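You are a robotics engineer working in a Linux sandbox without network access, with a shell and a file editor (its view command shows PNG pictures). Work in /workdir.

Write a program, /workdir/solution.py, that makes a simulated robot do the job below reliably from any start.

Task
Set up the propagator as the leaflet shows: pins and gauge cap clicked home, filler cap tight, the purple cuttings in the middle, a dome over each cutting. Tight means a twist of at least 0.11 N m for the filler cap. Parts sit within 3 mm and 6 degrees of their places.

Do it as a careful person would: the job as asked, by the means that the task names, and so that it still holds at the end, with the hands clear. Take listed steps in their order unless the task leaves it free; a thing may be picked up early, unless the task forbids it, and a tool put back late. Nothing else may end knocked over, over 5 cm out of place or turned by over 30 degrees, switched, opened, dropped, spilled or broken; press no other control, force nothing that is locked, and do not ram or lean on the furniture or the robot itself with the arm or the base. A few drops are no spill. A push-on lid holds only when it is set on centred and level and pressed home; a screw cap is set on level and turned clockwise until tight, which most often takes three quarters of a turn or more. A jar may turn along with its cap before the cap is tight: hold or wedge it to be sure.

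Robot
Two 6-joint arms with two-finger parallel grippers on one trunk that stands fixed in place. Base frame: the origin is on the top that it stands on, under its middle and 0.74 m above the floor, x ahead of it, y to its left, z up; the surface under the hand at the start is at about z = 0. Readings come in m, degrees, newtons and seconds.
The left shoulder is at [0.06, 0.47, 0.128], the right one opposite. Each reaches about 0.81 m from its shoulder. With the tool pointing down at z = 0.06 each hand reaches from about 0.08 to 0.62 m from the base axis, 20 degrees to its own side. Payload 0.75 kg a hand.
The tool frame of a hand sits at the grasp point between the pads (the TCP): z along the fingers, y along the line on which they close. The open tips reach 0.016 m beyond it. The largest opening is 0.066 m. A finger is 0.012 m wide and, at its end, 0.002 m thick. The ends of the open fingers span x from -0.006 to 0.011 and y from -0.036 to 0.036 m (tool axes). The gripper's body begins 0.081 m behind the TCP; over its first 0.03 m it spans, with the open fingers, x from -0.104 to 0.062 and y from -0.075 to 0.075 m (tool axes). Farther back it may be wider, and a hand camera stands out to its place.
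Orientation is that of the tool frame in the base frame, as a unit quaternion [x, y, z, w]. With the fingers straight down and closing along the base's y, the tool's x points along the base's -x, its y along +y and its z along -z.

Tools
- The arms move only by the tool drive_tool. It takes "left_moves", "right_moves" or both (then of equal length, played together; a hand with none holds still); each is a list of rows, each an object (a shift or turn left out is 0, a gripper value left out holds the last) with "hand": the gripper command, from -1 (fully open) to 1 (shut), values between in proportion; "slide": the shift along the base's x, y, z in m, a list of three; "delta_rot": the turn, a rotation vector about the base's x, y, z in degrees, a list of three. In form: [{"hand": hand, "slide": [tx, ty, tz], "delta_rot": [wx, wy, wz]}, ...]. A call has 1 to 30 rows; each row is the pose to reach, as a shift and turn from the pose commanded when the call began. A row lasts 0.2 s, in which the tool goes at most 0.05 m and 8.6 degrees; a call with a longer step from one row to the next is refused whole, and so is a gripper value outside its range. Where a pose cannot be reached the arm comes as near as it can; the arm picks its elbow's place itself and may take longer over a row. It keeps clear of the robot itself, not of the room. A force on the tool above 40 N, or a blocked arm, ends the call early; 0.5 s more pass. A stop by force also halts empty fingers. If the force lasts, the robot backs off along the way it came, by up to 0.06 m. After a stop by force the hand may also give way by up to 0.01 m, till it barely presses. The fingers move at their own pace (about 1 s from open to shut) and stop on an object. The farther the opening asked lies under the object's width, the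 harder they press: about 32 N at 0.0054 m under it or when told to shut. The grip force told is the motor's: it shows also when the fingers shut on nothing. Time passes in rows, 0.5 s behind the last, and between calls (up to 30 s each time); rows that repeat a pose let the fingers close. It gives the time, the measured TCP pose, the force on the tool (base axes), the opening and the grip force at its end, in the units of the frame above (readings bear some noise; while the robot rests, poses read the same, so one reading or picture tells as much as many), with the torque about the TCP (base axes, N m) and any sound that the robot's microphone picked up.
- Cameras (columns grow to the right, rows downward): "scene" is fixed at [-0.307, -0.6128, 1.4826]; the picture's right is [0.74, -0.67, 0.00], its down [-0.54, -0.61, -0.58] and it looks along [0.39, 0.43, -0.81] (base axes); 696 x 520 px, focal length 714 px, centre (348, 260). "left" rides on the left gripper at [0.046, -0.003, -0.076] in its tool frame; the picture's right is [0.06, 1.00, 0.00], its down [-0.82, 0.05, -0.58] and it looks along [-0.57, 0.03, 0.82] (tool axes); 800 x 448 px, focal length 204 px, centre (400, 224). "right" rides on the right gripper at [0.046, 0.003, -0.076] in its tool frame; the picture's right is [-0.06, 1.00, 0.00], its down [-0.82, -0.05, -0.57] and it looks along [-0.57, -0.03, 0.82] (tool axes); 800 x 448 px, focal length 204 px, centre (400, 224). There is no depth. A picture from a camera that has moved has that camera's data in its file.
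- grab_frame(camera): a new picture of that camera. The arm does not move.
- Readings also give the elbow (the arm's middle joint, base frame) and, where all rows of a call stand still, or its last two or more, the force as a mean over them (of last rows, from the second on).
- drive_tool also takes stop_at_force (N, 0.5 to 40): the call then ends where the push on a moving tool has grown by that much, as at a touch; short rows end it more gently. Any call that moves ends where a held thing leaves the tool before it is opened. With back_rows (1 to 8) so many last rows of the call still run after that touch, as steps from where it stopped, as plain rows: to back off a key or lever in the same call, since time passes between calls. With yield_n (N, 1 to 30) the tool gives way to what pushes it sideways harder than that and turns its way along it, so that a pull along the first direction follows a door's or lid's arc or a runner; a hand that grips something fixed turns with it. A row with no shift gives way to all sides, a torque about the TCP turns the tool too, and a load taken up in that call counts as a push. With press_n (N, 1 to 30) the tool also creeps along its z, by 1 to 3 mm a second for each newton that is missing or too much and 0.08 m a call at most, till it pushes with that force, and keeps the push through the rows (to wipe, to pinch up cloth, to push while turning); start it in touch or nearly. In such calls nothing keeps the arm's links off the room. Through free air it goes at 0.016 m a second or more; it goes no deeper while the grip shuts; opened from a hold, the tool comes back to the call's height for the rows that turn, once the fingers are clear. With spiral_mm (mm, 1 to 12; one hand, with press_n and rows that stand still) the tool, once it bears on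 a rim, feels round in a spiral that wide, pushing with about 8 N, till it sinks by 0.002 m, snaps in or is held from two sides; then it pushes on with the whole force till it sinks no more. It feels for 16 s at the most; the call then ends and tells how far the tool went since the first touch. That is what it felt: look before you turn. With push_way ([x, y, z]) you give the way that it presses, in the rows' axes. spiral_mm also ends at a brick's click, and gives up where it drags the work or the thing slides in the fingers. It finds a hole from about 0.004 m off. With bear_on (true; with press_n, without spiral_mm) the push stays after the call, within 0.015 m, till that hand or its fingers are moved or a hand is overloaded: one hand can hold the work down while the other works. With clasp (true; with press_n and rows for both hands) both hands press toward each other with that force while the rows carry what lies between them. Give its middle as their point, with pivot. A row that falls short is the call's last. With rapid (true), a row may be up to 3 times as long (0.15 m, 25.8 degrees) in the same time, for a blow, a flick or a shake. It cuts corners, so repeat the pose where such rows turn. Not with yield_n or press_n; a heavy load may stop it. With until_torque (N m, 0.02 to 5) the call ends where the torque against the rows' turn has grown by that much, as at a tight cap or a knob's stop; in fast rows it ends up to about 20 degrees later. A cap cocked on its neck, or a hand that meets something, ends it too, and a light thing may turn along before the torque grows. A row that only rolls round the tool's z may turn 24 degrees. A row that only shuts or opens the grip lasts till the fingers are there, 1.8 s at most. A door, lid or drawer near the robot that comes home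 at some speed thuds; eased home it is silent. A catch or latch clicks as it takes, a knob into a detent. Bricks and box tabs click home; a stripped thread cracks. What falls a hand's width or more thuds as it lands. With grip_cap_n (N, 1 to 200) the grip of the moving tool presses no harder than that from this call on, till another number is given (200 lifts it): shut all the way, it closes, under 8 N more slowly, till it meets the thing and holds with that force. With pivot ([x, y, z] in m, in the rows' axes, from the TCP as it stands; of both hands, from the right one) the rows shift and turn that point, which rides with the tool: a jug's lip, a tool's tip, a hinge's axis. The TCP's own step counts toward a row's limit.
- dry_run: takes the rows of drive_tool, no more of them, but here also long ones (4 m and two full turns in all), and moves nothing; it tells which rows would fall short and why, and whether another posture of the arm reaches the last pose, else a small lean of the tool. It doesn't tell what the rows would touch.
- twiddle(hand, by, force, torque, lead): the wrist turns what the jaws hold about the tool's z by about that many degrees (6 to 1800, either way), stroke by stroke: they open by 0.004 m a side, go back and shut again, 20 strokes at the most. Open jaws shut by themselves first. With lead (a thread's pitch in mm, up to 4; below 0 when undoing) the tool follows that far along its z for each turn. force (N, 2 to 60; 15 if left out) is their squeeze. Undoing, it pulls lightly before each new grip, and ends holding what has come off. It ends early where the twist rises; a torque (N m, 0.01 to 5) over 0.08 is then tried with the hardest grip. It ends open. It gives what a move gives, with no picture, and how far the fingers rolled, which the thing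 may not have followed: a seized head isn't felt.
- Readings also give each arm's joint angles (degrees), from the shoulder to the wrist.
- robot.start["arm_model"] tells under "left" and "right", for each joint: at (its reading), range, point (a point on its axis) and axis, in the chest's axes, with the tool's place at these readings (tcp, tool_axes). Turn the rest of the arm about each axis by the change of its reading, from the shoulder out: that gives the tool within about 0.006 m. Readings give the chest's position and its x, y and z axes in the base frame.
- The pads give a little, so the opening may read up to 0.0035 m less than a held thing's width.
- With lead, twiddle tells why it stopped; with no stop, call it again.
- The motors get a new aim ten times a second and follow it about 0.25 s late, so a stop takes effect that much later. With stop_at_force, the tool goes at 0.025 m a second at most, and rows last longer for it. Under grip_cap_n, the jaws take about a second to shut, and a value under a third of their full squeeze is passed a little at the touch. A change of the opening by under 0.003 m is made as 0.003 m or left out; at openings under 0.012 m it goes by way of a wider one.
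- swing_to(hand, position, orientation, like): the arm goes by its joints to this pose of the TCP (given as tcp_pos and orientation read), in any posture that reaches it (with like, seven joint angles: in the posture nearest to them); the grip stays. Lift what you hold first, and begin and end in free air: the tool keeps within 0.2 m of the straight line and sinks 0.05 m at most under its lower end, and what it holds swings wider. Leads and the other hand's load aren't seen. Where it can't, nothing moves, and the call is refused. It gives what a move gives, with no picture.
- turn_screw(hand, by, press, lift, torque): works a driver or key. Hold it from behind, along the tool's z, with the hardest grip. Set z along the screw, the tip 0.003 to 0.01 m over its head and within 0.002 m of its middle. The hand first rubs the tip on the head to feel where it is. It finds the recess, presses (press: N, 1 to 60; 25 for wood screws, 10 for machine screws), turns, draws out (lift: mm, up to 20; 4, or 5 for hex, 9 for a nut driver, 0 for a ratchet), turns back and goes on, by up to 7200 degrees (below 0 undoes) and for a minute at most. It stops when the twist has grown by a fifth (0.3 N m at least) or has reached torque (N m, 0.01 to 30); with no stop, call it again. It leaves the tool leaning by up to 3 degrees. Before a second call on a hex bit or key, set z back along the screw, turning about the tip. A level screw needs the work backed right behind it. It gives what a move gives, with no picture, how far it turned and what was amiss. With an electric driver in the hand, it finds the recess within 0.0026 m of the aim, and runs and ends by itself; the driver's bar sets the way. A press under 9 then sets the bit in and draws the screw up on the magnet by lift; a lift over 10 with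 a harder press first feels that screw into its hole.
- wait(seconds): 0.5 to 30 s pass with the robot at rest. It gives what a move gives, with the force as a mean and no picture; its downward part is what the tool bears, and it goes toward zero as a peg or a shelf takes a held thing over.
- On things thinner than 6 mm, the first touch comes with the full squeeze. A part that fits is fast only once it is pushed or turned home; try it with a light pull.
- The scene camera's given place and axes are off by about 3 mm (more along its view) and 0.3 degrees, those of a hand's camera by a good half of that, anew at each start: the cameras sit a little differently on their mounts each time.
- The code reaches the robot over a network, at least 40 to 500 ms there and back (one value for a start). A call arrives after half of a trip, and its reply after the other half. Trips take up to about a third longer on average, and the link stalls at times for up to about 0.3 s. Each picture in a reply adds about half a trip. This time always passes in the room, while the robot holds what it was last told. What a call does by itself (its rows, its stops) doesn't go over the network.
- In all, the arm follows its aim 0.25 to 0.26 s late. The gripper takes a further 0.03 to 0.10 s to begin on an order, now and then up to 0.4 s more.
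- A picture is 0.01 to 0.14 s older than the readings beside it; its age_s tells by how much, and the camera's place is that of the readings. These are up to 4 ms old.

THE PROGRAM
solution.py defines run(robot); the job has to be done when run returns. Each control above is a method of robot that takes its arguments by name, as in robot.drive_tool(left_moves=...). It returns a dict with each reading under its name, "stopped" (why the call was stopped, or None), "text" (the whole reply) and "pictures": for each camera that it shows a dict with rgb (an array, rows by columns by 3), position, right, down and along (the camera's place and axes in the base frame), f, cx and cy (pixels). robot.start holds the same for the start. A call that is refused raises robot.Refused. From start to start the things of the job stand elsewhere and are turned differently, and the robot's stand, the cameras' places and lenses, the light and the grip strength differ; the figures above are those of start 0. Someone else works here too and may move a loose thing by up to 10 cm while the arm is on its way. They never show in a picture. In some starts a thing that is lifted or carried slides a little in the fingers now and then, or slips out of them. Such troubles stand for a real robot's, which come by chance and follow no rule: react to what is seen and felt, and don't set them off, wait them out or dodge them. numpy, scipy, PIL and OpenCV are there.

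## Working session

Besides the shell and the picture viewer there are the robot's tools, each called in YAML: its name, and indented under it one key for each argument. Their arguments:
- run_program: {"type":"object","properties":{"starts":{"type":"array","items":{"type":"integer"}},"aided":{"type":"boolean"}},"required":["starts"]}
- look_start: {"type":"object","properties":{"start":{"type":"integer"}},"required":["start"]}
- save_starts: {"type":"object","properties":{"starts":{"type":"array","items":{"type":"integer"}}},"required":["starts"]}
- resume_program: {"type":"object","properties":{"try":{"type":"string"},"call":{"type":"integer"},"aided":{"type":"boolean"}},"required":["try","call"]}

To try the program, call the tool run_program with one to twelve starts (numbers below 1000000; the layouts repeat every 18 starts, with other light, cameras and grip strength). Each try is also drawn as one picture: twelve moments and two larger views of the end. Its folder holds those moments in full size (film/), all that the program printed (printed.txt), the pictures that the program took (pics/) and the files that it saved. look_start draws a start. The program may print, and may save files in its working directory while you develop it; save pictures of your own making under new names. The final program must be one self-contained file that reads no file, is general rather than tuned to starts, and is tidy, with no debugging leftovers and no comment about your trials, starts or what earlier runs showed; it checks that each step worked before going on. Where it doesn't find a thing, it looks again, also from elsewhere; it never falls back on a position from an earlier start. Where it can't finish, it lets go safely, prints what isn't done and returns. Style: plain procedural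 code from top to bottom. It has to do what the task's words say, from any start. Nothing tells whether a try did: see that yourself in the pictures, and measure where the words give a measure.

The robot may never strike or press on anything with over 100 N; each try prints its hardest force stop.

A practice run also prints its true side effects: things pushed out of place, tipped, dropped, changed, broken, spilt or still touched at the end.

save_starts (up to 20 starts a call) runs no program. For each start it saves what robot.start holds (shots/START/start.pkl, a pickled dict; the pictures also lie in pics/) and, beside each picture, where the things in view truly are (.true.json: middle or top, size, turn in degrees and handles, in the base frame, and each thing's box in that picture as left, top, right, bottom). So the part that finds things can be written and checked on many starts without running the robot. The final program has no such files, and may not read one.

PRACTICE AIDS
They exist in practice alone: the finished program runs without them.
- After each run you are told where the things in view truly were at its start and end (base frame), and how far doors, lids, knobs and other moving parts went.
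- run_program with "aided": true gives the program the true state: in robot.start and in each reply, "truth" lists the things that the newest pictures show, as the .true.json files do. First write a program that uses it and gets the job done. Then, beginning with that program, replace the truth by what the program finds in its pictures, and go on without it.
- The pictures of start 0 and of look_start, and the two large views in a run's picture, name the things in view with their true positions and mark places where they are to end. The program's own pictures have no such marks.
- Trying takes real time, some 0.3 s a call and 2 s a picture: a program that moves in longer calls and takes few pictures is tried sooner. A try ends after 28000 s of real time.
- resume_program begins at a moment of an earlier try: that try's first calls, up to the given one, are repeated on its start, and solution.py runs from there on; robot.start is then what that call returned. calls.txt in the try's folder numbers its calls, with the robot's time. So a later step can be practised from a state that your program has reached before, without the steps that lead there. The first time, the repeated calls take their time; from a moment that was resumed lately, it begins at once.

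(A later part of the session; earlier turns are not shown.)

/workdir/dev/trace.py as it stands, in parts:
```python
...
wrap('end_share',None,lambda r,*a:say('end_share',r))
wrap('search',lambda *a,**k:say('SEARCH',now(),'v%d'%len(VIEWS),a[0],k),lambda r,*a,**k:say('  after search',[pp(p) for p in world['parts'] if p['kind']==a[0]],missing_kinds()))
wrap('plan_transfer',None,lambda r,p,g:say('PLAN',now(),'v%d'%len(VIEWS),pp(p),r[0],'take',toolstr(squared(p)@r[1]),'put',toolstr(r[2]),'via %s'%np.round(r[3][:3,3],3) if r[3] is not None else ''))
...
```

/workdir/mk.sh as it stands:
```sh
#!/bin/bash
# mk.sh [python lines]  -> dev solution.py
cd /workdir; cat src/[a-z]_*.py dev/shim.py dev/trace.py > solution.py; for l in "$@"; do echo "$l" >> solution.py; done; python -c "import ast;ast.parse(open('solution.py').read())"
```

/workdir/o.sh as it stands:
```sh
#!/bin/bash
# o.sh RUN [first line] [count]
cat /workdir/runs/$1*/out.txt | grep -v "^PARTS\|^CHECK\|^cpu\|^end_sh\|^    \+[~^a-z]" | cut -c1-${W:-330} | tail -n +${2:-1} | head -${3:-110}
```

```bash
cd /workdir; grep CHECK runs/032_start39/out.txt | tail -5; grep CHECK runs/032_start40/out.txt | tail -5; cat src/d_move.py
```

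```text
CHECKPOINT ('pot', 87, -10.2) 690
CHECKPOINT ('cutting', -87, -8.2, 'green') 746
CHECKPOINT ('cutting', -29, -8.2, 'purple') 785
CHECKPOINT ('cutting', 29, -8.2, 'purple') 823
CHECKPOINT end 3337
CHECKPOINT ('cutting', 87, -8.2, 'green') 967
CHECKPOINT ('dome', -87, 18.6) 1005
CHECKPOINT ('dome', -29, 18.6) 1045
CHECKPOINT ('dome', 29, 18.6) 1089
CHECKPOINT end 1303


# ---------------------------------------------------------------- moving

REACH = 0.59
# A tool that stays this far above its goal has met something.
BLOCKED = 6 * MM
COMPLIANCE = np.array([0, 0.2, 0.11, 0.7, 0.7, 0]) * DEG


class Setback(Exception):
    """A step did not work out."""


# A picture that shows nothing usable can also make the sums fail.
MISHAPS = (Setback, ValueError, IndexError, cv2.error)


def require(condition, trouble):
    if not condition:
        raise Setback(trouble)


def call(name, **arguments):
    try:
        reply = getattr(world['robot'], name)(**arguments)
    except world['robot'].Refused as refusal:
        raise Setback(f'{name} was refused ({refusal})')
    if 'left_tcp_pos' in reply:
        world['reply'] = reply
    world['snapped'] |= any(sound in str(reply.get('heard')) for sound in ('snap', 'click'))
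    return reply


def look(hand):
    reply = call('wait', seconds=0.5)
    view = make_view(hand, call('grab_frame', camera=hand)['pictures'][hand], reply)
    begin_view(view)
    return view


def grip(hand, width, force=200):
    """Open or shut the fingers, and return their opening."""
    rows = [{'hand': float(np.clip(1 - 2 * width / MAX_OPENING, -1, 1))}] * 3
    if call('drive_tool', grip_cap_n=force, **{hand + '_moves': rows})['stopped']:
        regain_aim(hand)
    return world['reply'][hand + '_width']


def softness(hand, joints):
    """How far the soft joints sag from their aim, and how far friction holds them back to either side of that."""
    load = chain(hand, joints)[3]
    return (np.array([0, 0.16 + 0.172 * load[1], 0.1 * load[2], 0.7 * load[3], 0.7 * load[4], 0]) * DEG,
            np.array([0.12, 0.4 + 0.109 * abs(load[1]), 0.3, 0.14, 0.22, 0.15]) * DEG)


def joints_at(hand, tool):
    """The joint readings at which the tool truly has this pose, or None."""
    joints = joints_for(hand, nudged(tool, -arm_values(hand, SLOP)))
    return None if joints is None else joints - joint_error(hand, joints)


def regain_aim(hand):
    """After a stop, or a call that moves by itself: make the arm's present pose its known aim."""
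    joints = read_joints(hand, world['reply'])
    aim = chain(hand, joints - softness(hand, joints)[0])[0]
    world['arms'][hand] = {'aim': aim, 'bias': np.zeros(6), 'sure': True}
    try:
        call('swing_to', hand=hand, position=aim[:3, 3].tolist(),
             orientation=Rotation.from_matrix(aim[:3, :3]).as_quat().tolist())
    except Setback:
        world['arms'][hand]['sure'] = False


def rows_for(hand, aims):
    rows, last = [], np.zeros(3)
    for aim in aims:
        slide, rotation = np.split(twist_to(world['arms'][hand]['aim'], aim), 2)
        last = min(rotation, rotation - 2 * np.pi * unit(rotation), key=lambda vector: norm(vector - last))
        rows.append({'slide': slide.tolist(), 'delta_rot': (last / DEG).tolist()})
    return {hand + '_moves': rows}


def drive(hand, aims):
    for first in range(0, len(aims), 30):
        reply = call('drive_tool', **rows_for(hand, aims[first:first + 30]))
        world['arms'][hand]['aim'] = aims[first:first + 30][-1]
        if reply['stopped'] or 'out of reach' in reply['text']:
            regain_aim(hand)
            raise Setback(f'the {hand} arm did not get through')


def roll(hand, angle):
    """Turn the tool clockwise about its own axis, and return the torque that stands against it."""
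    aim = world['arms'][hand]['aim']
    drive(hand, [aim @ pose(axes=turn(UP * share * angle)) for share in (0.3, 0.7, 1, 1, 1)])
    return world['reply'][hand + '_torque'][2]


def paced(hand, leg, step):
    """One set of joint angles for each row along a leg, slowing down at its end."""
    tools = [chain(hand, joints)[0] for joints in leg]
    moves = np.array([twist_to(a, b) for a, b in zip(tools, tools[1:])])
    rows = np.cumsum(np.r_[0, np.maximum(norm(moves[:, :3], axis=1) / step, norm(moves[:, 3:], axis=1) / 0.12) + 1e-6])
    count = int(rows[-1]) + 1
    times = np.r_[np.arange(1, count), count - 0.45, count - 0.12, count] if count > 1 else np.ones(1)
    return np.column_stack([np.interp(times / count * rows[-1], rows, angles) for angles in np.transpose(leg)])


def follow(hand, legs, step=0.03, free=True):
    """Drive along legs of joint readings, aiming beyond them by the joints' sag and friction."""
    arm, last, way = world['arms'][hand], read_joints(hand, world['reply']), np.zeros(6)
    aims = [arm['aim']]
    for joints in np.vstack([paced(hand, leg, step) for leg in legs if len(leg) > 1]):
        way, last = np.clip(way + (joints - last) / (0.1 * DEG), -1, 1), joints
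        sag, friction = softness(hand, joints)
        start = aims[-1]
        move = twist_to(start, chain(hand, joints - sag + friction * way - arm['bias'])[0])
        count = int(max(norm(move[:3]) / 0.045, norm(move[3:]) / 0.14)) + 1
        aims += [nudged(start, move * (k + 1) / count) for k in range(count)]
    drive(hand, aims[1:] + aims[-1:])
    if free and tool_pose(hand)[2, 3] - true_tool(hand, last)[2, 3] < BLOCKED:
        arm['bias'] += 0.4 * np.clip(read_joints(hand, world['reply']) - last, -0.01, 0.01)


def within_reach(hand, tool):
    """The pose, drawn level towards the shoulder as far as the arm needs."""
    wrist = tool[:3, 3] - HAND_LENGTH * tool[:3, 2] - SHOULDER[hand]
    span = np.sqrt(max(REACH ** 2 - wrist[2] ** 2, 0))
    return shifted(tool, wrist * [1, 1, 0] * min(0, span / norm(wrist[:2]) - 1))


def straight(hand, start, end):
    """A leg of joint readings that takes the tool along a straight line."""
    move = twist_to(start, end)
    shares = np.linspace(0, 1, int(norm(move[:3]) / 0.01 + norm(move[3:]) / 0.1) + 2)
    leg = [joints_at(hand, within_reach(hand, nudged(start, move * share))) for share in shares]
    require(all(joints is not None for joints in leg), f'the {hand} arm cannot reach its way')
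    return np.clip(np.unwrap(leg, axis=0), *JOINT_RANGE)


def move(hand, tool, step=0.015, free=True):
    """Go straight to a pose, and return what is left of the way."""
    follow(hand, [straight(hand, tool_pose(hand), tool)], step, free)
    return tool[:3, 3] - tool_pose(hand)[:3, 3]


def settle(hand, tool, within, heights=(0, 0, 0), upright=0.5):
    """Go to a pose by way of these heights over it (mm), until the tool is close enough; height counts by a share."""
    for height in heights:
        left = move(hand, shifted(tool, UP * height * MM))
        if norm(left * [1, 1, upright]) < within and height < 3 or left[2] < -BLOCKED:
            break


def descend(hand, tool):
    """Go down to a pose slowly and in short stages. Where something is in the way, ease off and return False."""
    start = tool_pose(hand)
    way = twist_to(start, tool)
    for share in np.linspace(0, 1, int(norm(way[:3]) / 0.015) + 2)[1:]:
        if move(hand, nudged(start, way * share), 0.006, free=False)[2] < -BLOCKED:
            move(hand, tool_pose(hand), free=False)
            return False
    return True


def push(hand, tool, force):
    """Aim so far beyond a pose that the soft joints push straight down there with about this force."""
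    joints = joints_at(hand, tool)
    read, points, lines, _ = chain(hand, joints)
    give = COMPLIANCE * jacobian(points, lines, read[:3, 3])[2] * force
    follow(hand, [np.array([read_joints(hand, world['reply']), joints - give])], 0.06, free=False)


def rise(hand, by, step=0.015):
    move(hand, shifted(tool_pose(hand), UP * by), step)
```

```bash
cd /workdir; sed -i "s/if p\['kind'\]==a\[0\]\]/if p['kind']==a[0][0]]/" dev/trace.py; grep -c "a\[0\]\[0\]" dev/trace.py; ./mk.sh "RESUME=('032_start39',823)" && echo ok
```

```text
1
ok
```

resume_program:
  try: "032_start39"
  call: 823

```text
start 39: the program ran to its end; ended at 1879 s after 381 calls; force stops 0; side effects: none; picture: runs/034_start39/film.png
truly, at the start (base frame, m): propagator trough middle [0.329, 0.196, 0.03], turned -87.0 degrees; propagator deck middle [0.207, 0.195, 0.013], turned -92.0 degrees; wick pot middle [0.431, 0.107, 0.02], turned -37.0 degrees; green cutting middle [0.321, 0.443, 0.055], turned 87.0 degrees; plant dome middle [0.418, 0.329, 0.046], turned -70.0 degrees; wick pot middle [0.164, -0.04, 0.02], turned -133.0 degrees; purple cutting middle [0.183, 0.446, 0.05], turned 136.0 degrees; plant dome middle [0.447, 0.213, 0.046], turned -177.0 degrees; wick pot middle [0.457, -0.203, 0.02], turned 40.0 degrees; purple cutting middle [0.387, 0.44, 0.055], turned -113.0 degrees; plant dome middle [0.527, -0.117, 0.046], turned -99.0 degrees; wick pot middle [0.332, -0.051, 0.02], turned -32.0 degrees; green cutting middle [0.453, 0.437, 0.055], turned -33.0 degrees; plant dome middle [0.476, -0.018, 0.046], turned -96.0 degrees; gauge tube middle [0.379, -0.202, 0.036], turned 8.0 degrees; gauge float middle [0.403, -0.132, 0.048], turned 90.0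 degrees
truly, at the end (base frame, m): propagator trough middle [0.329, 0.196, 0.03], turned -87.0 degrees; propagator deck middle [0.329, 0.196, 0.065], turned -87.0 degrees; wick pot middle [0.324, 0.283, 0.062], turned -64.0 degrees; green cutting middle [0.324, 0.283, 0.096], turned 75.0 degrees; plant dome middle [0.324, 0.283, 0.117], turned -82.0 degrees; wick pot middle [0.33, 0.166, 0.062], turned -100.0 degrees; purple cutting middle [0.33, 0.166, 0.096], turned 93.0 degrees; plant dome middle [0.328, 0.224, 0.117], turned 171.0 degrees; wick pot middle [0.332, 0.109, 0.062], turned 52.0 degrees; purple cutting middle [0.328, 0.224, 0.096], turned 175.0 degrees; plant dome middle [0.332, 0.109, 0.117], turned -37.0 degrees; wick pot middle [0.327, 0.224, 0.062], turned -14.0 degrees; green cutting middle [0.333, 0.108, 0.096], turned -71.0 degrees; plant dome middle [0.33, 0.167, 0.117], turned -93.0 degrees; gauge tube middle [0.334, 0.062, 0.052], turned 98.0 degrees; gauge float middle [0.334, 0.062, 0.063], turned 140.0 degrees
ALL DONE
```

```bash
cd /workdir; W=170 ./o.sh 034_start39 1 30; ./mk.sh "RESUME=('032_start40',1089)" && echo ok
```

```text
== INSTALL ('cutting', 29, -8.2, 'purple')
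   [825 dry_run] left hand would fall short: row 13, 14, 15, 16 (row 13: the arm would meet the robot's body; short by 0.011 m and 0.0 degrees; no clear posture reaches t
   [826 dry_run] left hand would fall short: row 14, 15, 16 (row 14: the arm would meet the robot's body; short by 0.004 m and 0.0 degrees; no clear posture reaches the l
   [827 dry_run] left hand would fall short: row 13, 14, 15, 16 (row 13: the arm would meet the robot's body; short by 0.008 m and 0.0 degrees; no clear posture reaches t
   [829 dry_run] left hand would fall short: row 14, 15, 16 (row 14: the arm would meet the robot's body; short by 0.006 m and 0.0 degrees; no clear posture reaches the l
   [830 dry_run] left hand would fall short: row 16 (row 16: the arm would meet the robot's body; short by 0.016 m and 0.0 degrees; no clear posture reaches the last pose
   [831 dry_run] left hand would fall short: row 13, 14, 15, 16 (row 13: the arm would meet the robot's body; short by 0.009 m and 0.0 degrees; no clear posture reaches t
   [832 dry_run] left hand would fall short: row 13, 14, 15, 16 (row 13: the arm would meet the robot's body; short by 0.007 m and 0.0 degrees; no clear posture reaches t
   [833 dry_run] left hand would fall short: row 13, 14, 15, 16 (row 13: the arm would meet the robot's body; short by 0.01 m and 0.0 degrees; no clear posture reaches th
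   [834 dry_run] left hand would fall short: row 15, 16 (row 15: the arm would meet the robot's body; short by 0.011 m and 0.0 degrees; no clear posture reaches the last 
   [835 dry_run] left hand would fall short: row 13, 14, 15, 16 (row 13: the arm would meet the robot's body; short by 0.011 m and 0.0 degrees; no clear posture reaches t
   [836 dry_run] left hand would fall short: row 15, 16 (row 15: the arm would meet the robot's body; short by 0.009 m and 0.0 degrees; no clear posture reaches the last 
   [837 dry_run] left hand would fall short: row 13, 14, 15, 16 (row 13: the arm would meet the robot's body; short by 0.011 m and 0.0 degrees; no clear posture reaches t
   [838 dry_run] left hand would fall short: row 13, 14, 15, 16 (row 13: the arm would meet the robot's body; short by 0.011 m and 0.0 degrees; no clear posture reaches t
   [839 dry_run] left hand would fall short: row 13, 14, 15, 16 (row 13: the arm would meet the robot's body; short by 0.011 m and 0.0 degrees; no clear posture reaches t
   [840 dry_run] left hand would fall short: row 13, 14, 15, 16 (row 13: the arm would meet the robot's body; short by 0.011 m and 0.0 degrees; no clear posture reaches t
   [841 dry_run] left hand would fall short: row 13, 14, 15, 16 (row 13: the arm would meet the robot's body; short by 0.011 m and 0.0 degrees; no clear posture reaches t
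   [842 dry_run] left hand would fall short: row 13, 14, 15, 16 (row 13: the arm would meet the robot's body; short by 0.011 m and 0.0 degrees; no clear posture reaches t
   [843 dry_run] left hand would fall short: row 13, 14, 15, 16 (row 13: the arm would meet the robot's body; short by 0.011 m and 0.0 degrees; no clear posture reaches t
   [844 dry_run] left hand would fall short: row 13, 14, 15, 16 (row 13: the arm would meet the robot's body; short by 0.011 m and 0.0 degrees; no clear posture reaches t
   [845 dry_run] left hand would fall short: row 13, 14, 15, 16 (row 13: the arm would meet the robot's body; short by 0.009 m and 0.0 degrees; no clear posture reaches t
   [846 dry_run] left hand would fall short: row 13, 14, 15, 16 (row 13: the arm would meet the robot's body; short by 0.008 m and 0.0 degrees; no clear posture reaches t
   [847 dry_run] left hand would fall short: row 13, 14, 15, 16 (row 13: the arm would meet the robot's body; short by 0.007 m and 0.0 degrees; no clear posture reaches t
   [850 dry_run] left hand would fall short: row 13, 14, 15, 16 (row 13: the arm would meet the robot's body; short by 0.01 m and 0.0 degrees; no clear posture reaches th
   [851 dry_run] left hand would fall short: row 16 (row 16: the arm would meet the robot's body; short by 0.017 m and 0.0 degrees; no clear posture reaches the last pose
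   [852 dry_run] left hand would fall short: row 13, 14, 15, 16 (row 13: the arm would meet the robot's body; short by 0.013 m and 0.0 degrees; no clear posture reaches t
   [853 dry_run] left hand would fall short: row 13, 14, 15, 16 (row 13: the arm would meet the robot's body; short by 0.013 m and 0.0 degrees; no clear posture reaches t
   [854 dry_run] left hand would fall short: row 13, 14, 15, 16 (row 13: the arm would meet the robot's body; short by 0.013 m and 0.0 degrees; no clear posture reaches t
   [855 dry_run] left hand would fall short: row 13, 14, 15, 16 (row 13: the arm would meet the robot's body; short by 0.01 m and 0.0 degrees; no clear posture reaches th
   [856 dry_run] left hand would fall short: row 15, 16 (row 15: the arm would meet the robot's body; short by 0.011 m and 0.0 degrees; no clear posture reaches the last 
ok
```

resume_program:
  try: "032_start40"
  call: 1089

```text
start 40: the program ran to its end; ended at 1730 s after 97 calls; force stops 0; side effects: none; picture: runs/035_start40/film.png
truly, at the start (base frame, m): propagator trough middle [0.347, 0.113, 0.03], turned -90.0 degrees; propagator deck middle [0.247, 0.132, 0.013], turned -93.0 degrees; wick pot middle [0.157, -0.111, 0.02], turned -46.0 degrees; green cutting middle [0.269, 0.418, 0.055], turned 87.0 degrees; plant dome middle [0.494, 0.287, 0.046], turned 95.0 degrees; wick pot middle [0.258, -0.103, 0.02], turned -73.0 degrees; purple cutting middle [0.204, 0.422, 0.055], turned 167.0 degrees; plant dome middle [0.493, 0.161, 0.046], turned 97.0 degrees; wick pot middle [0.507, -0.239, 0.02], turned 162.0 degrees; purple cutting middle [0.335, 0.415, 0.055], turned -113.0 degrees; plant dome middle [0.484, 0.094, 0.046], turned -5.0 degrees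; wick pot middle [0.447, -0.086, 0.02], turned -165.0 degrees; green cutting middle [0.401, 0.411, 0.055], turned -33.0 degrees; plant dome middle [0.427, 0.015, 0.046], turned 102.0 degrees; gauge tube middle [0.512, -0.003, 0.036], turned 83.0 degrees; gauge float middle [0.415, -0.177, 0.048], turned 88.0 degrees
truly, at the end (base frame, m): propagator trough middle [0.347, 0.113, 0.03], turned -90.0 degrees; propagator deck middle [0.347, 0.113, 0.065], turned -90.0 degrees; wick pot middle [0.347, 0.085, 0.062], turned -35.0 degrees; green cutting middle [0.346, 0.026, 0.096], turned 11.0 degrees; plant dome middle [0.347, 0.026, 0.117], turned 20.0 degrees; wick pot middle [0.347, 0.143, 0.062], turned -104.0 degrees; purple cutting middle [0.347, 0.084, 0.096], turned 108.0 degrees; plant dome middle [0.348, 0.2, 0.117], turned 83.0 degrees; wick pot middle [0.347, 0.026, 0.062], turned -135.0 degrees; purple cutting middle [0.347, 0.143, 0.096], turned -174.0 degrees; plant dome middle [0.347, 0.142, 0.117], turned -5.0 degrees; wick pot middle [0.347, 0.201, 0.062], turned -114.0 degrees; green cutting middle [0.348, 0.201, 0.096], turned -3.0 degrees; plant dome middle [0.347, 0.084, 0.117], turned 124.0 degrees; gauge tube middle [0.348, -0.02, 0.052], turned 50.0 degrees; gauge float middle [0.348, -0.021, 0.063], turned 133.0 degrees
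ALL DONE
```

```bash
cd /workdir; grep -v "dry_run\]" runs/034_start39/out.txt | grep -v "^CHECK\|^cpu" | cut -c1-170 | head -16; echo; grep -c "dry_run\]" runs/034_start39/out.txt; echo ----; W=170 ./o.sh 035_start40 1 40
```

```text
== INSTALL ('cutting', 29, -8.2, 'purple')
PLAN 910 v0 cutting@[182 446  51] left take yaw0 tilt14 put yaw-42 tilt14 
  shut 24.8 6.0
  v4 leaves True 0.95 [ 0 -2] [0.07 0.   3.1 ] 1.0
  lined 935 v4 [-0.48  0.22 40.83]
  lower [0. 0. 3.] off [-0.56 -0.71  1.73]
  MISFIT 945 v6 cutting [ 0.3  -0.04  0.01] [0.98 0.  ]
== INSTALL ('cutting', 87, -8.2, 'green')
PLAN 947 v7 cutting@[453 438  53] left take yaw-44 tilt0 put yaw-87 tilt0 
  shut 25.2 4.2
  lined 976 v12 [-0.97  0.15 41.71]
  lower [0. 0. 3.] off [ 0.03 -0.01  3.46]
  MISFIT 986 v14 cutting [0.21 0.05 0.02] [0.   0.97]
== INSTALL ('dome', -87, 18.6)
PLAN 988 v15 dome@[419 331  46] left take yaw-14 tilt0 put yaw-27 tilt0 
  shut 12.9 14.6

75
----
== INSTALL ('dome', 29, 18.6)
PLAN 1092 v0 dome@[427  11  46] left take yaw-74 tilt14 put yaw-45 tilt15 
  shut 12.7 10.9
  v3 held dome [0.55, 0.55, 0.94]  [ 1.  -0.9  4. ] [ 0.5  0.6 -0.1]
  lined 1113 v4 [ 0.19  0.82 80.39]
   [1114 drive_tool] stopped in row 6 (left hand): the held thing left the tool; the commanded pose is now the measured one
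!! 1115 v4 the left arm did not get through; trying again
SEARCH 1115 v5 ('dome', 29, 18.6) {}
  after search ['dome@[348 198 116]', 'dome@[497 284  46]', 'dome@[348 140 117]', 'dome@[348  82 117]'] []
== INSTALL ('dome', 87, 18.6)
PLAN 1130 v9 dome@[497 284  46] left take yaw14 tilt30 put yaw-60 tilt30 
  shut 13.0 14.7
  lined 1151 v13 [ 0.33  0.67 80.01]
  lower [ 0.  0. 18.] off [ 0.52  1.   18.08]
  lined 1163 v15 [ 0.36 -0.09 15.11]
  lower [0. 0. 1.] off [ 0.4  -0.26  1.91]
  MISFIT 1171 v17 dome [ 0.69 -0.57  0.42] 
  still dome True [0.94, 0.86, 0.98]
  still dome True [1.0, 0.72, 0.79]
  still dome True [0.95, 0.99, 0.88]
  still dome True [0.83, 0.64, 0.91]
```

```bash
cd /workdir; cp -r src src_035; cat src/a_model.py
```

```text
"""Set up the propagator as its leaflet shows.

The hand cameras do all the seeing. One Kalman filter holds the arms' errors and the places of the
parts, and every picture refines it by matching the parts' edges. Each part is fetched with a grasp
that is clear of its neighbours, measured again in the fingers, put in its place and checked there.
"""
import cv2
import numpy as np
from scipy import ndimage
from scipy.spatial.transform import Rotation

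MM = 0.001
DEG = np.pi / 180
HANDS = ('left', 'right')
UP = np.array([0.0, 0.0, 1.0])
inverse = np.linalg.inv
norm = np.linalg.norm


# ---------------------------------------------------------------- poses

def turn(vector):
    return cv2.Rodrigues(np.array(vector, float))[0]


def turn_vector(matrix):
    return Rotation.from_matrix(matrix).as_rotvec()


def pose(place=(0, 0, 0), axes=np.eye(3)):
    frame = np.eye(4)
    frame[:3, :3], frame[:3, 3] = axes, place
    return frame


def apply(frame, points):
    return np.asarray(points) @ frame[:3, :3].T + frame[:3, 3]


def shifted(frame, offset):
    return pose(frame[:3, 3] + offset, frame[:3, :3])


def nudged(frame, twist):
    return pose(frame[:3, 3] + twist[:3], turn(twist[3:]) @ frame[:3, :3])


def twist_to(start, end):
    return np.r_[end[:3, 3] - start[:3, 3], turn_vector(end[:3, :3] @ start[:3, :3].T)]


def unit(vectors):
    return vectors / (norm(vectors, axis=-1, keepdims=True) + 1e-12)


def tool_axes(yaw, lean=0.0):
    """Fingers down, the camera looking towards yaw, the fingertips leaning that way (degrees)."""
    return turn(UP * yaw * DEG) @ turn([0, (180 - lean) * DEG, 0])


# ---------------------------------------------------------------- the arms

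SHOULDER = {'left': np.array([0.06, 0.47, 0.128]), 'right': np.array([0.06, -0.47, 0.128])}
JOINT_SIGN = {'left': np.array([-1, 1, 1, -1, 1, -1]), 'right': np.ones(6)}
ELBOW_OFFSET, LINK, HAND_LENGTH = 0.05955, 0.3, 0.1997
JOINT_AXES = np.array([[0, 0, 1], [0, 1, 0], [0, 1, 0], [0, 0, 1], [0, 1, 0], [0, 0, 1]], float)
JOINT_STEPS = np.array([[0, 0, 0], [0, 0, 0], [ELBOW_OFFSET, 0, LINK], [0, 0, 0.2], [0, 0, 0.1], [0, 0, 0.1]])
JOINT_RANGE = np.array([[-170, -99, 10, -170, -100, -170], [170, 66, 172, 170, 121, 170]]) * DEG
LINK_MASS = np.array([0, 0.79, 0.32, 0.41, 0.115, 0.65])
LINK_CENTRE = np.array([[0, 0, 0], [0.02, 0, 0.19], [0, 0, 0.105], [0, 0, 0.05], [0, 0, 0.05], [-0.0146, 0, 0.005]])
MAX_OPENING = 0.066


def chain(hand, joints):
    """The tool's pose, the joints' points and axes, and the torques that gravity puts on them."""
    place, axes, rows = SHOULDER[hand], np.eye(3), []
    for step, axis, angle, centre in zip(JOINT_STEPS, JOINT_AXES, joints, LINK_CENTRE):
        place = place + axes @ step
        axes = axes @ turn(axis * angle)
        rows.append((place, axes @ axis, place + axes @ centre))
    points, lines, centres = np.array(rows).transpose(1, 0, 2)
    mass = np.cumsum(LINK_MASS[::-1])[::-1]
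    arm = np.cumsum((centres * LINK_MASS[:, None])[::-1], 0)[::-1] - points * mass[:, None]
    load = 9.81 * (lines[:, 1] * arm[:, 0] - lines[:, 0] * arm[:, 1])
    return pose(place + axes[:, 2] * (HAND_LENGTH - 0.1), axes), points, lines, load


def jacobian(points, lines, at):
    return np.vstack([np.cross(lines, at - points).T, lines.T])


def joints_for(hand, tool):
    """Joint angles (elbow up) that reach a tool pose, or None."""
    wrist = tool[:3, 3] - HAND_LENGTH * tool[:3, 2] - SHOULDER[hand]
    span, upper = norm(wrist), np.hypot(ELBOW_OFFSET, LINK)
    if not 0.05 < span < upper + LINK - 0.002:
        return None
    base = np.arctan2(wrist[1], wrist[0])
    slope = np.arctan2(norm(wrist[:2]), wrist[2])
    shoulder = slope - np.arccos((upper ** 2 + span ** 2 - LINK ** 2) / (2 * upper * span))
    shoulder -= np.arctan2(ELBOW_OFFSET, LINK)
    forearm = slope + np.arccos((LINK ** 2 + span ** 2 - upper ** 2) / (2 * LINK * span))
    rest = (turn(UP * base) @ turn([0, forearm, 0])).T @ tool[:3, :3]
    return np.array([base, shoulder, forearm - shoulder, np.arctan2(rest[1, 2], rest[0, 2]),
                     np.arccos(np.clip(rest[2, 2], -1, 1)), np.arctan2(rest[2, 1], -rest[2, 0])])


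def read_joints(hand, reply):
    """The joint angles of a reply, sharpened by its finer reading of the tool's pose."""
    joints = np.array(reply[hand + '_joint angles'])[[0, 1, 3, 4, 5, 6]] * JOINT_SIGN[hand] * DEG
    tool, points, lines, _ = chain(hand, joints)
    read = pose(reply[hand + '_tcp_pos'], Rotation.from_quat(reply[hand + '_orientation']).as_matrix())
    weight = np.array([10, 10, 10, 1, 1, 1.0])
    rows = np.vstack([jacobian(points, lines, tool[:3, 3]) * weight[:, None], 1.25 * np.eye(6)])
    return joints + np.linalg.lstsq(rows, np.r_[twist_to(tool, read) * weight, np.zeros(6)], rcond=None)[0]


# ---------------------------------------------------------------- the parts (mm, z along their axis)

def rod(colour, z0, z1, radius, top_radius=None, x=0):
    return colour, [0, x, z0, z1, radius, radius if top_radius is None else top_radius]


def box(colour, z0, z1, half_x, half_y, x=0):
    return colour, [1, x, z0, z1, half_x, half_y]


POT_X, NECK_X, TUBE_X, PIN_X = (-87, -29, 29, 87), -134, 134, (-166, 166)
SOLIDS = {
    'trough': [box('side', 0, 59.7, 177.9, 30.9), box('white', 59.7, 60, 177.9, 30.9), box('hole', 4, 61, 155.1, 26)]
    + [rod('hole', 40, 61, 3.8, x=x) for x in PIN_X],
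    'deck': [box('grey', 8, 15.8, 177.9, 29), rod('thread', 15.8, 26.7, 12, x=NECK_X), rod('hole', 7, 27.7, 9.15, x=NECK_X),
             rod('hole', 7, 16.8, 8.15, x=TUBE_X)]
    + [rod('hole', 7, 16.8, 19.25, x=x) for x in POT_X] + [rod('hole', 7, 16.8, 3.65, x=x) for x in PIN_X],
    'pin': [rod('black', 0, 3, 2, 3.4), rod('black', 3, 22, 3.4), rod('black', 22, 36.9, 8.2)],
    'filler cap': [rod('blue', 0, 16.5, 15.55)],
    'tube': [rod('green', 0, 1.5, 6.2, 7.55), rod('green', 1.5, 52, 7.55), rod('green', 52, 64, 11.25),
             rod('green', 64, 72, 7.65), rod('hole', 2, 73, 5)],
    'float': [rod('pink', 0, 2, 3, 4.2), rod('pink', 2, 14, 4.2), rod('red', 14, 85, 4.2), rod('red', 85, 87, 4.2, 3)],
    'gauge cap': [rod('green', 48, 52.3, 10.8)],
    'pot': [rod('orange', 0, 26, 13.9, 19), rod('orange', 26, 28.8, 24.3), rod('orange', 28.8, 40, 19.3),
            rod('hole', 28, 41, 16.8)],
    'cutting': [rod('brown', 0, 16, 11, 14.25), rod('brown', 16, 49, 14.25, 14.8), rod('leaf', 58, 99, 13)],
    'dome': [rod('rim', 0, 5.9, 23.65), rod('glass', 5.9, 67, 22.9), rod('glass', 67, 75, 22.9, 20),
             rod('glass', 75, 80, 20, 12), rod('green', 82.2, 91.6, 6.75)],
}
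CLEAR_SOLIDS = {'gauge cap': [rod('clear', 0, 51, 10.6)]}
# What shows of a part that stands in a rack.
RACK_HEIGHT, RACK_FLOOR = 0.029, 0.005
RACKED_SOLIDS = {'cutting': [rod('brown', 19, 49.5, 14.6, 14.7), SOLIDS['cutting'][2]],
                 'float': [rod('side', 20, 24, 4.2), rod('red', 24, 85, 4.2), SOLIDS['float'][3]]}
RINGS = {'gauge cap': [(2, 10.8), (27, 10.8), (43.5, 10.8)]}

# One finger in the tool's axes, y counted outwards from its pad: its outline for the camera, and two straight edges.
FINGER_OUTLINE = np.array([[8, 0, 15.6], [8, 2, 15.6], [21.1, 19.7, -39], [24.5, 21.5, -42.5], [26.9, 22.7, -46.1],
                           [28.2, 23.2, -50], [28.5, 23.5, -54.4], [24.9, 24, -59.5], [20.9, 24.2, -60.9], [22, 23.5, -72],
                           [22, 24, -82], [-15, 8, -82], [-18.6, 7.6, -66.7], [-21.3, 7.6, -59.3], [-27.2, 7.6, -51.3],
                           [-0.6, 0, 14]]) * MM
FINGER_EDGES = np.array([[[-2.81, 0.39, 12], [-25.6, 6.75, -50.3]], [[8.97, 2.53, 14], [16.57, 19.32, -24]]]) * MM


def shape(solids):
    sizes = np.array([solid[1] for solid in solids], float)
    return {'colour': np.array([solid[0] for solid in solids]), 'box': sizes[:, 0] > 0, 'size': sizes[:, 1:] * MM}


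SHAPE = {kind: shape(solids) for kind, solids in SOLIDS.items()}
CLEAR_SHAPE = {kind: shape(solids) for kind, solids in CLEAR_SOLIDS.items()}
RACKED_SHAPE = {kind: shape(solids) for kind, solids in RACKED_SOLIDS.items()}
HEIGHT = {kind: body['size'][body['colour'] != 'hole', 2].max() for kind, body in SHAPE.items()}
RADIUS = {kind: body['size'][:, 3:].max() for kind, body in SHAPE.items()}


def cast(body, eye, rays):
    """Where unit rays from the eye first meet a body: the distance and the colour there."""
    x, z0, z1, a, b = body['size'].T
    dx, dy, dz = np.where(abs(rays) < 1e-9, 1e-9, rays).T[:, :, None]
    ox, oy, oz = eye[0] - x, eye[1], eye[2]
    slabs = [np.sort([(low - o) / d, (high - o) / d], 0)
             for low, high, o, d in ((z0, z1, oz, dz), (-a, a, ox, dx), (-b, b, oy, dy))]
    taper = (b - a) / (z1 - z0)
    radius = a + taper * (oz - z0)
    square = dx ** 2 + dy ** 2 - (taper * dz) ** 2
    half = ox * dx + oy * dy - radius * taper * dz
    gap = half ** 2 - square * (ox ** 2 + oy ** 2 - radius ** 2)
    root = np.sqrt(np.maximum(gap, 0))
    first, second = (-half - root) / square, (-half + root) / square
    first = np.where((square < 0) & (taper * dz < 0), -np.inf, first)
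    second = np.where((square < 0) & (taper * dz > 0), np.inf, second)
    enter = np.maximum(slabs[0][0], np.where(body['box'], np.maximum(slabs[1][0], slabs[2][0]), first))
    leave = np.minimum(slabs[0][1], np.where(body['box'], np.minimum(slabs[1][1], slabs[2][1]), second))
    hole = body['colour'] == 'hole'
    depth = np.where(hole, leave, enter) + 1e-6
    within = (enter[:, None] < depth[:, :, None]) & (depth[:, :, None] < leave[:, None])
    depth = np.where((enter < leave) & (depth > 0) & within[:, :, ~hole].any(2) & ~within[:, :, hole].any(2), depth, 9.0)
    rows, nearest = np.arange(len(rays)), depth.argmin(1)
    depth = depth[rows, nearest]
    return depth, np.where(depth < 9, body['colour'][within[rows, nearest].argmax(1)], '')


def contains(body, points):
    x, z0, z1, a, b = body['size'].T
    px, py, pz = points[..., 0:1] - x, points[..., 1:2], points[..., 2:3]
    round_ = np.hypot(px, py) <= a + (b - a) * (pz - z0) / (z1 - z0)
    within = (pz >= z0) & (pz <= z1) & np.where(body['box'], (abs(px) <= a) & (abs(py) <= b), round_)
    hole = body['colour'] == 'hole'
    return within[..., ~hole].any(-1) & ~within[..., hole].any(-1)


def segment(start, end, step):
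    """Points and tangents along a straight line."""
    start, end = np.array(start), np.array(end)
    count = int(norm(end - start) / step + 0.5)
    along = (np.arange(count)[:, None] + 0.5) / max(count, 1)
    return np.hstack([start + along * (end - start), np.tile(unit(end - start), (count, 1))])


def circle(x, z, radius, step):
    angle = np.linspace(0, 2 * np.pi, max(8, int(2 * np.pi * radius / step)), endpoint=False)
    cos, sin = np.cos(angle), np.sin(angle)
    return np.column_stack([x + radius * cos, radius * sin, z + 0 * cos, -sin, cos, 0 * cos])


def contours(body, eye, step):
    """Points and tangents on every line of a body that may show as an edge from the eye."""
    lines = []
    for colour, is_box, (x, z0, z1, a, b) in zip(body['colour'], body['box'], body['size']):
        if colour in ('leaf', 'thread', 'glass'):
            continue
        if colour == 'hole':
            z0, z1 = (z0 + MM, z1 - MM) if a == b or is_box else (z0, z1)
        if is_box:
            cut = 0 if colour == 'hole' else 9 * MM
            for z in (z0, z1) if z1 - z0 > MM else (z1,):
                for side in (-1, 1):
                    lines.append(segment([x - a + cut, side * b, z], [x + a - cut, side * b, z], 2 * step))
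                    lines.append(segment([x + side * a, cut - b, z], [x + side * a, b - cut, z], step))
            continue
        lines += [circle(x, z0, a, step), circle(x, z1, b, step)]
        ratio = (a + (b - a) * (eye[2] - z0) / (z1 - z0)) / np.hypot(eye[0] - x, eye[1])
        if colour != 'hole' and abs(ratio) < 1:
            for angle in np.arctan2(eye[1], eye[0] - x) + np.array([-1, 1]) * np.arccos(ratio):
                out = np.array([np.cos(angle), np.sin(angle), 0])
                lines.append(segment(a * out + [x, 0, z0], b * out + [x, 0, z1], step))
    return np.vstack(lines)
```

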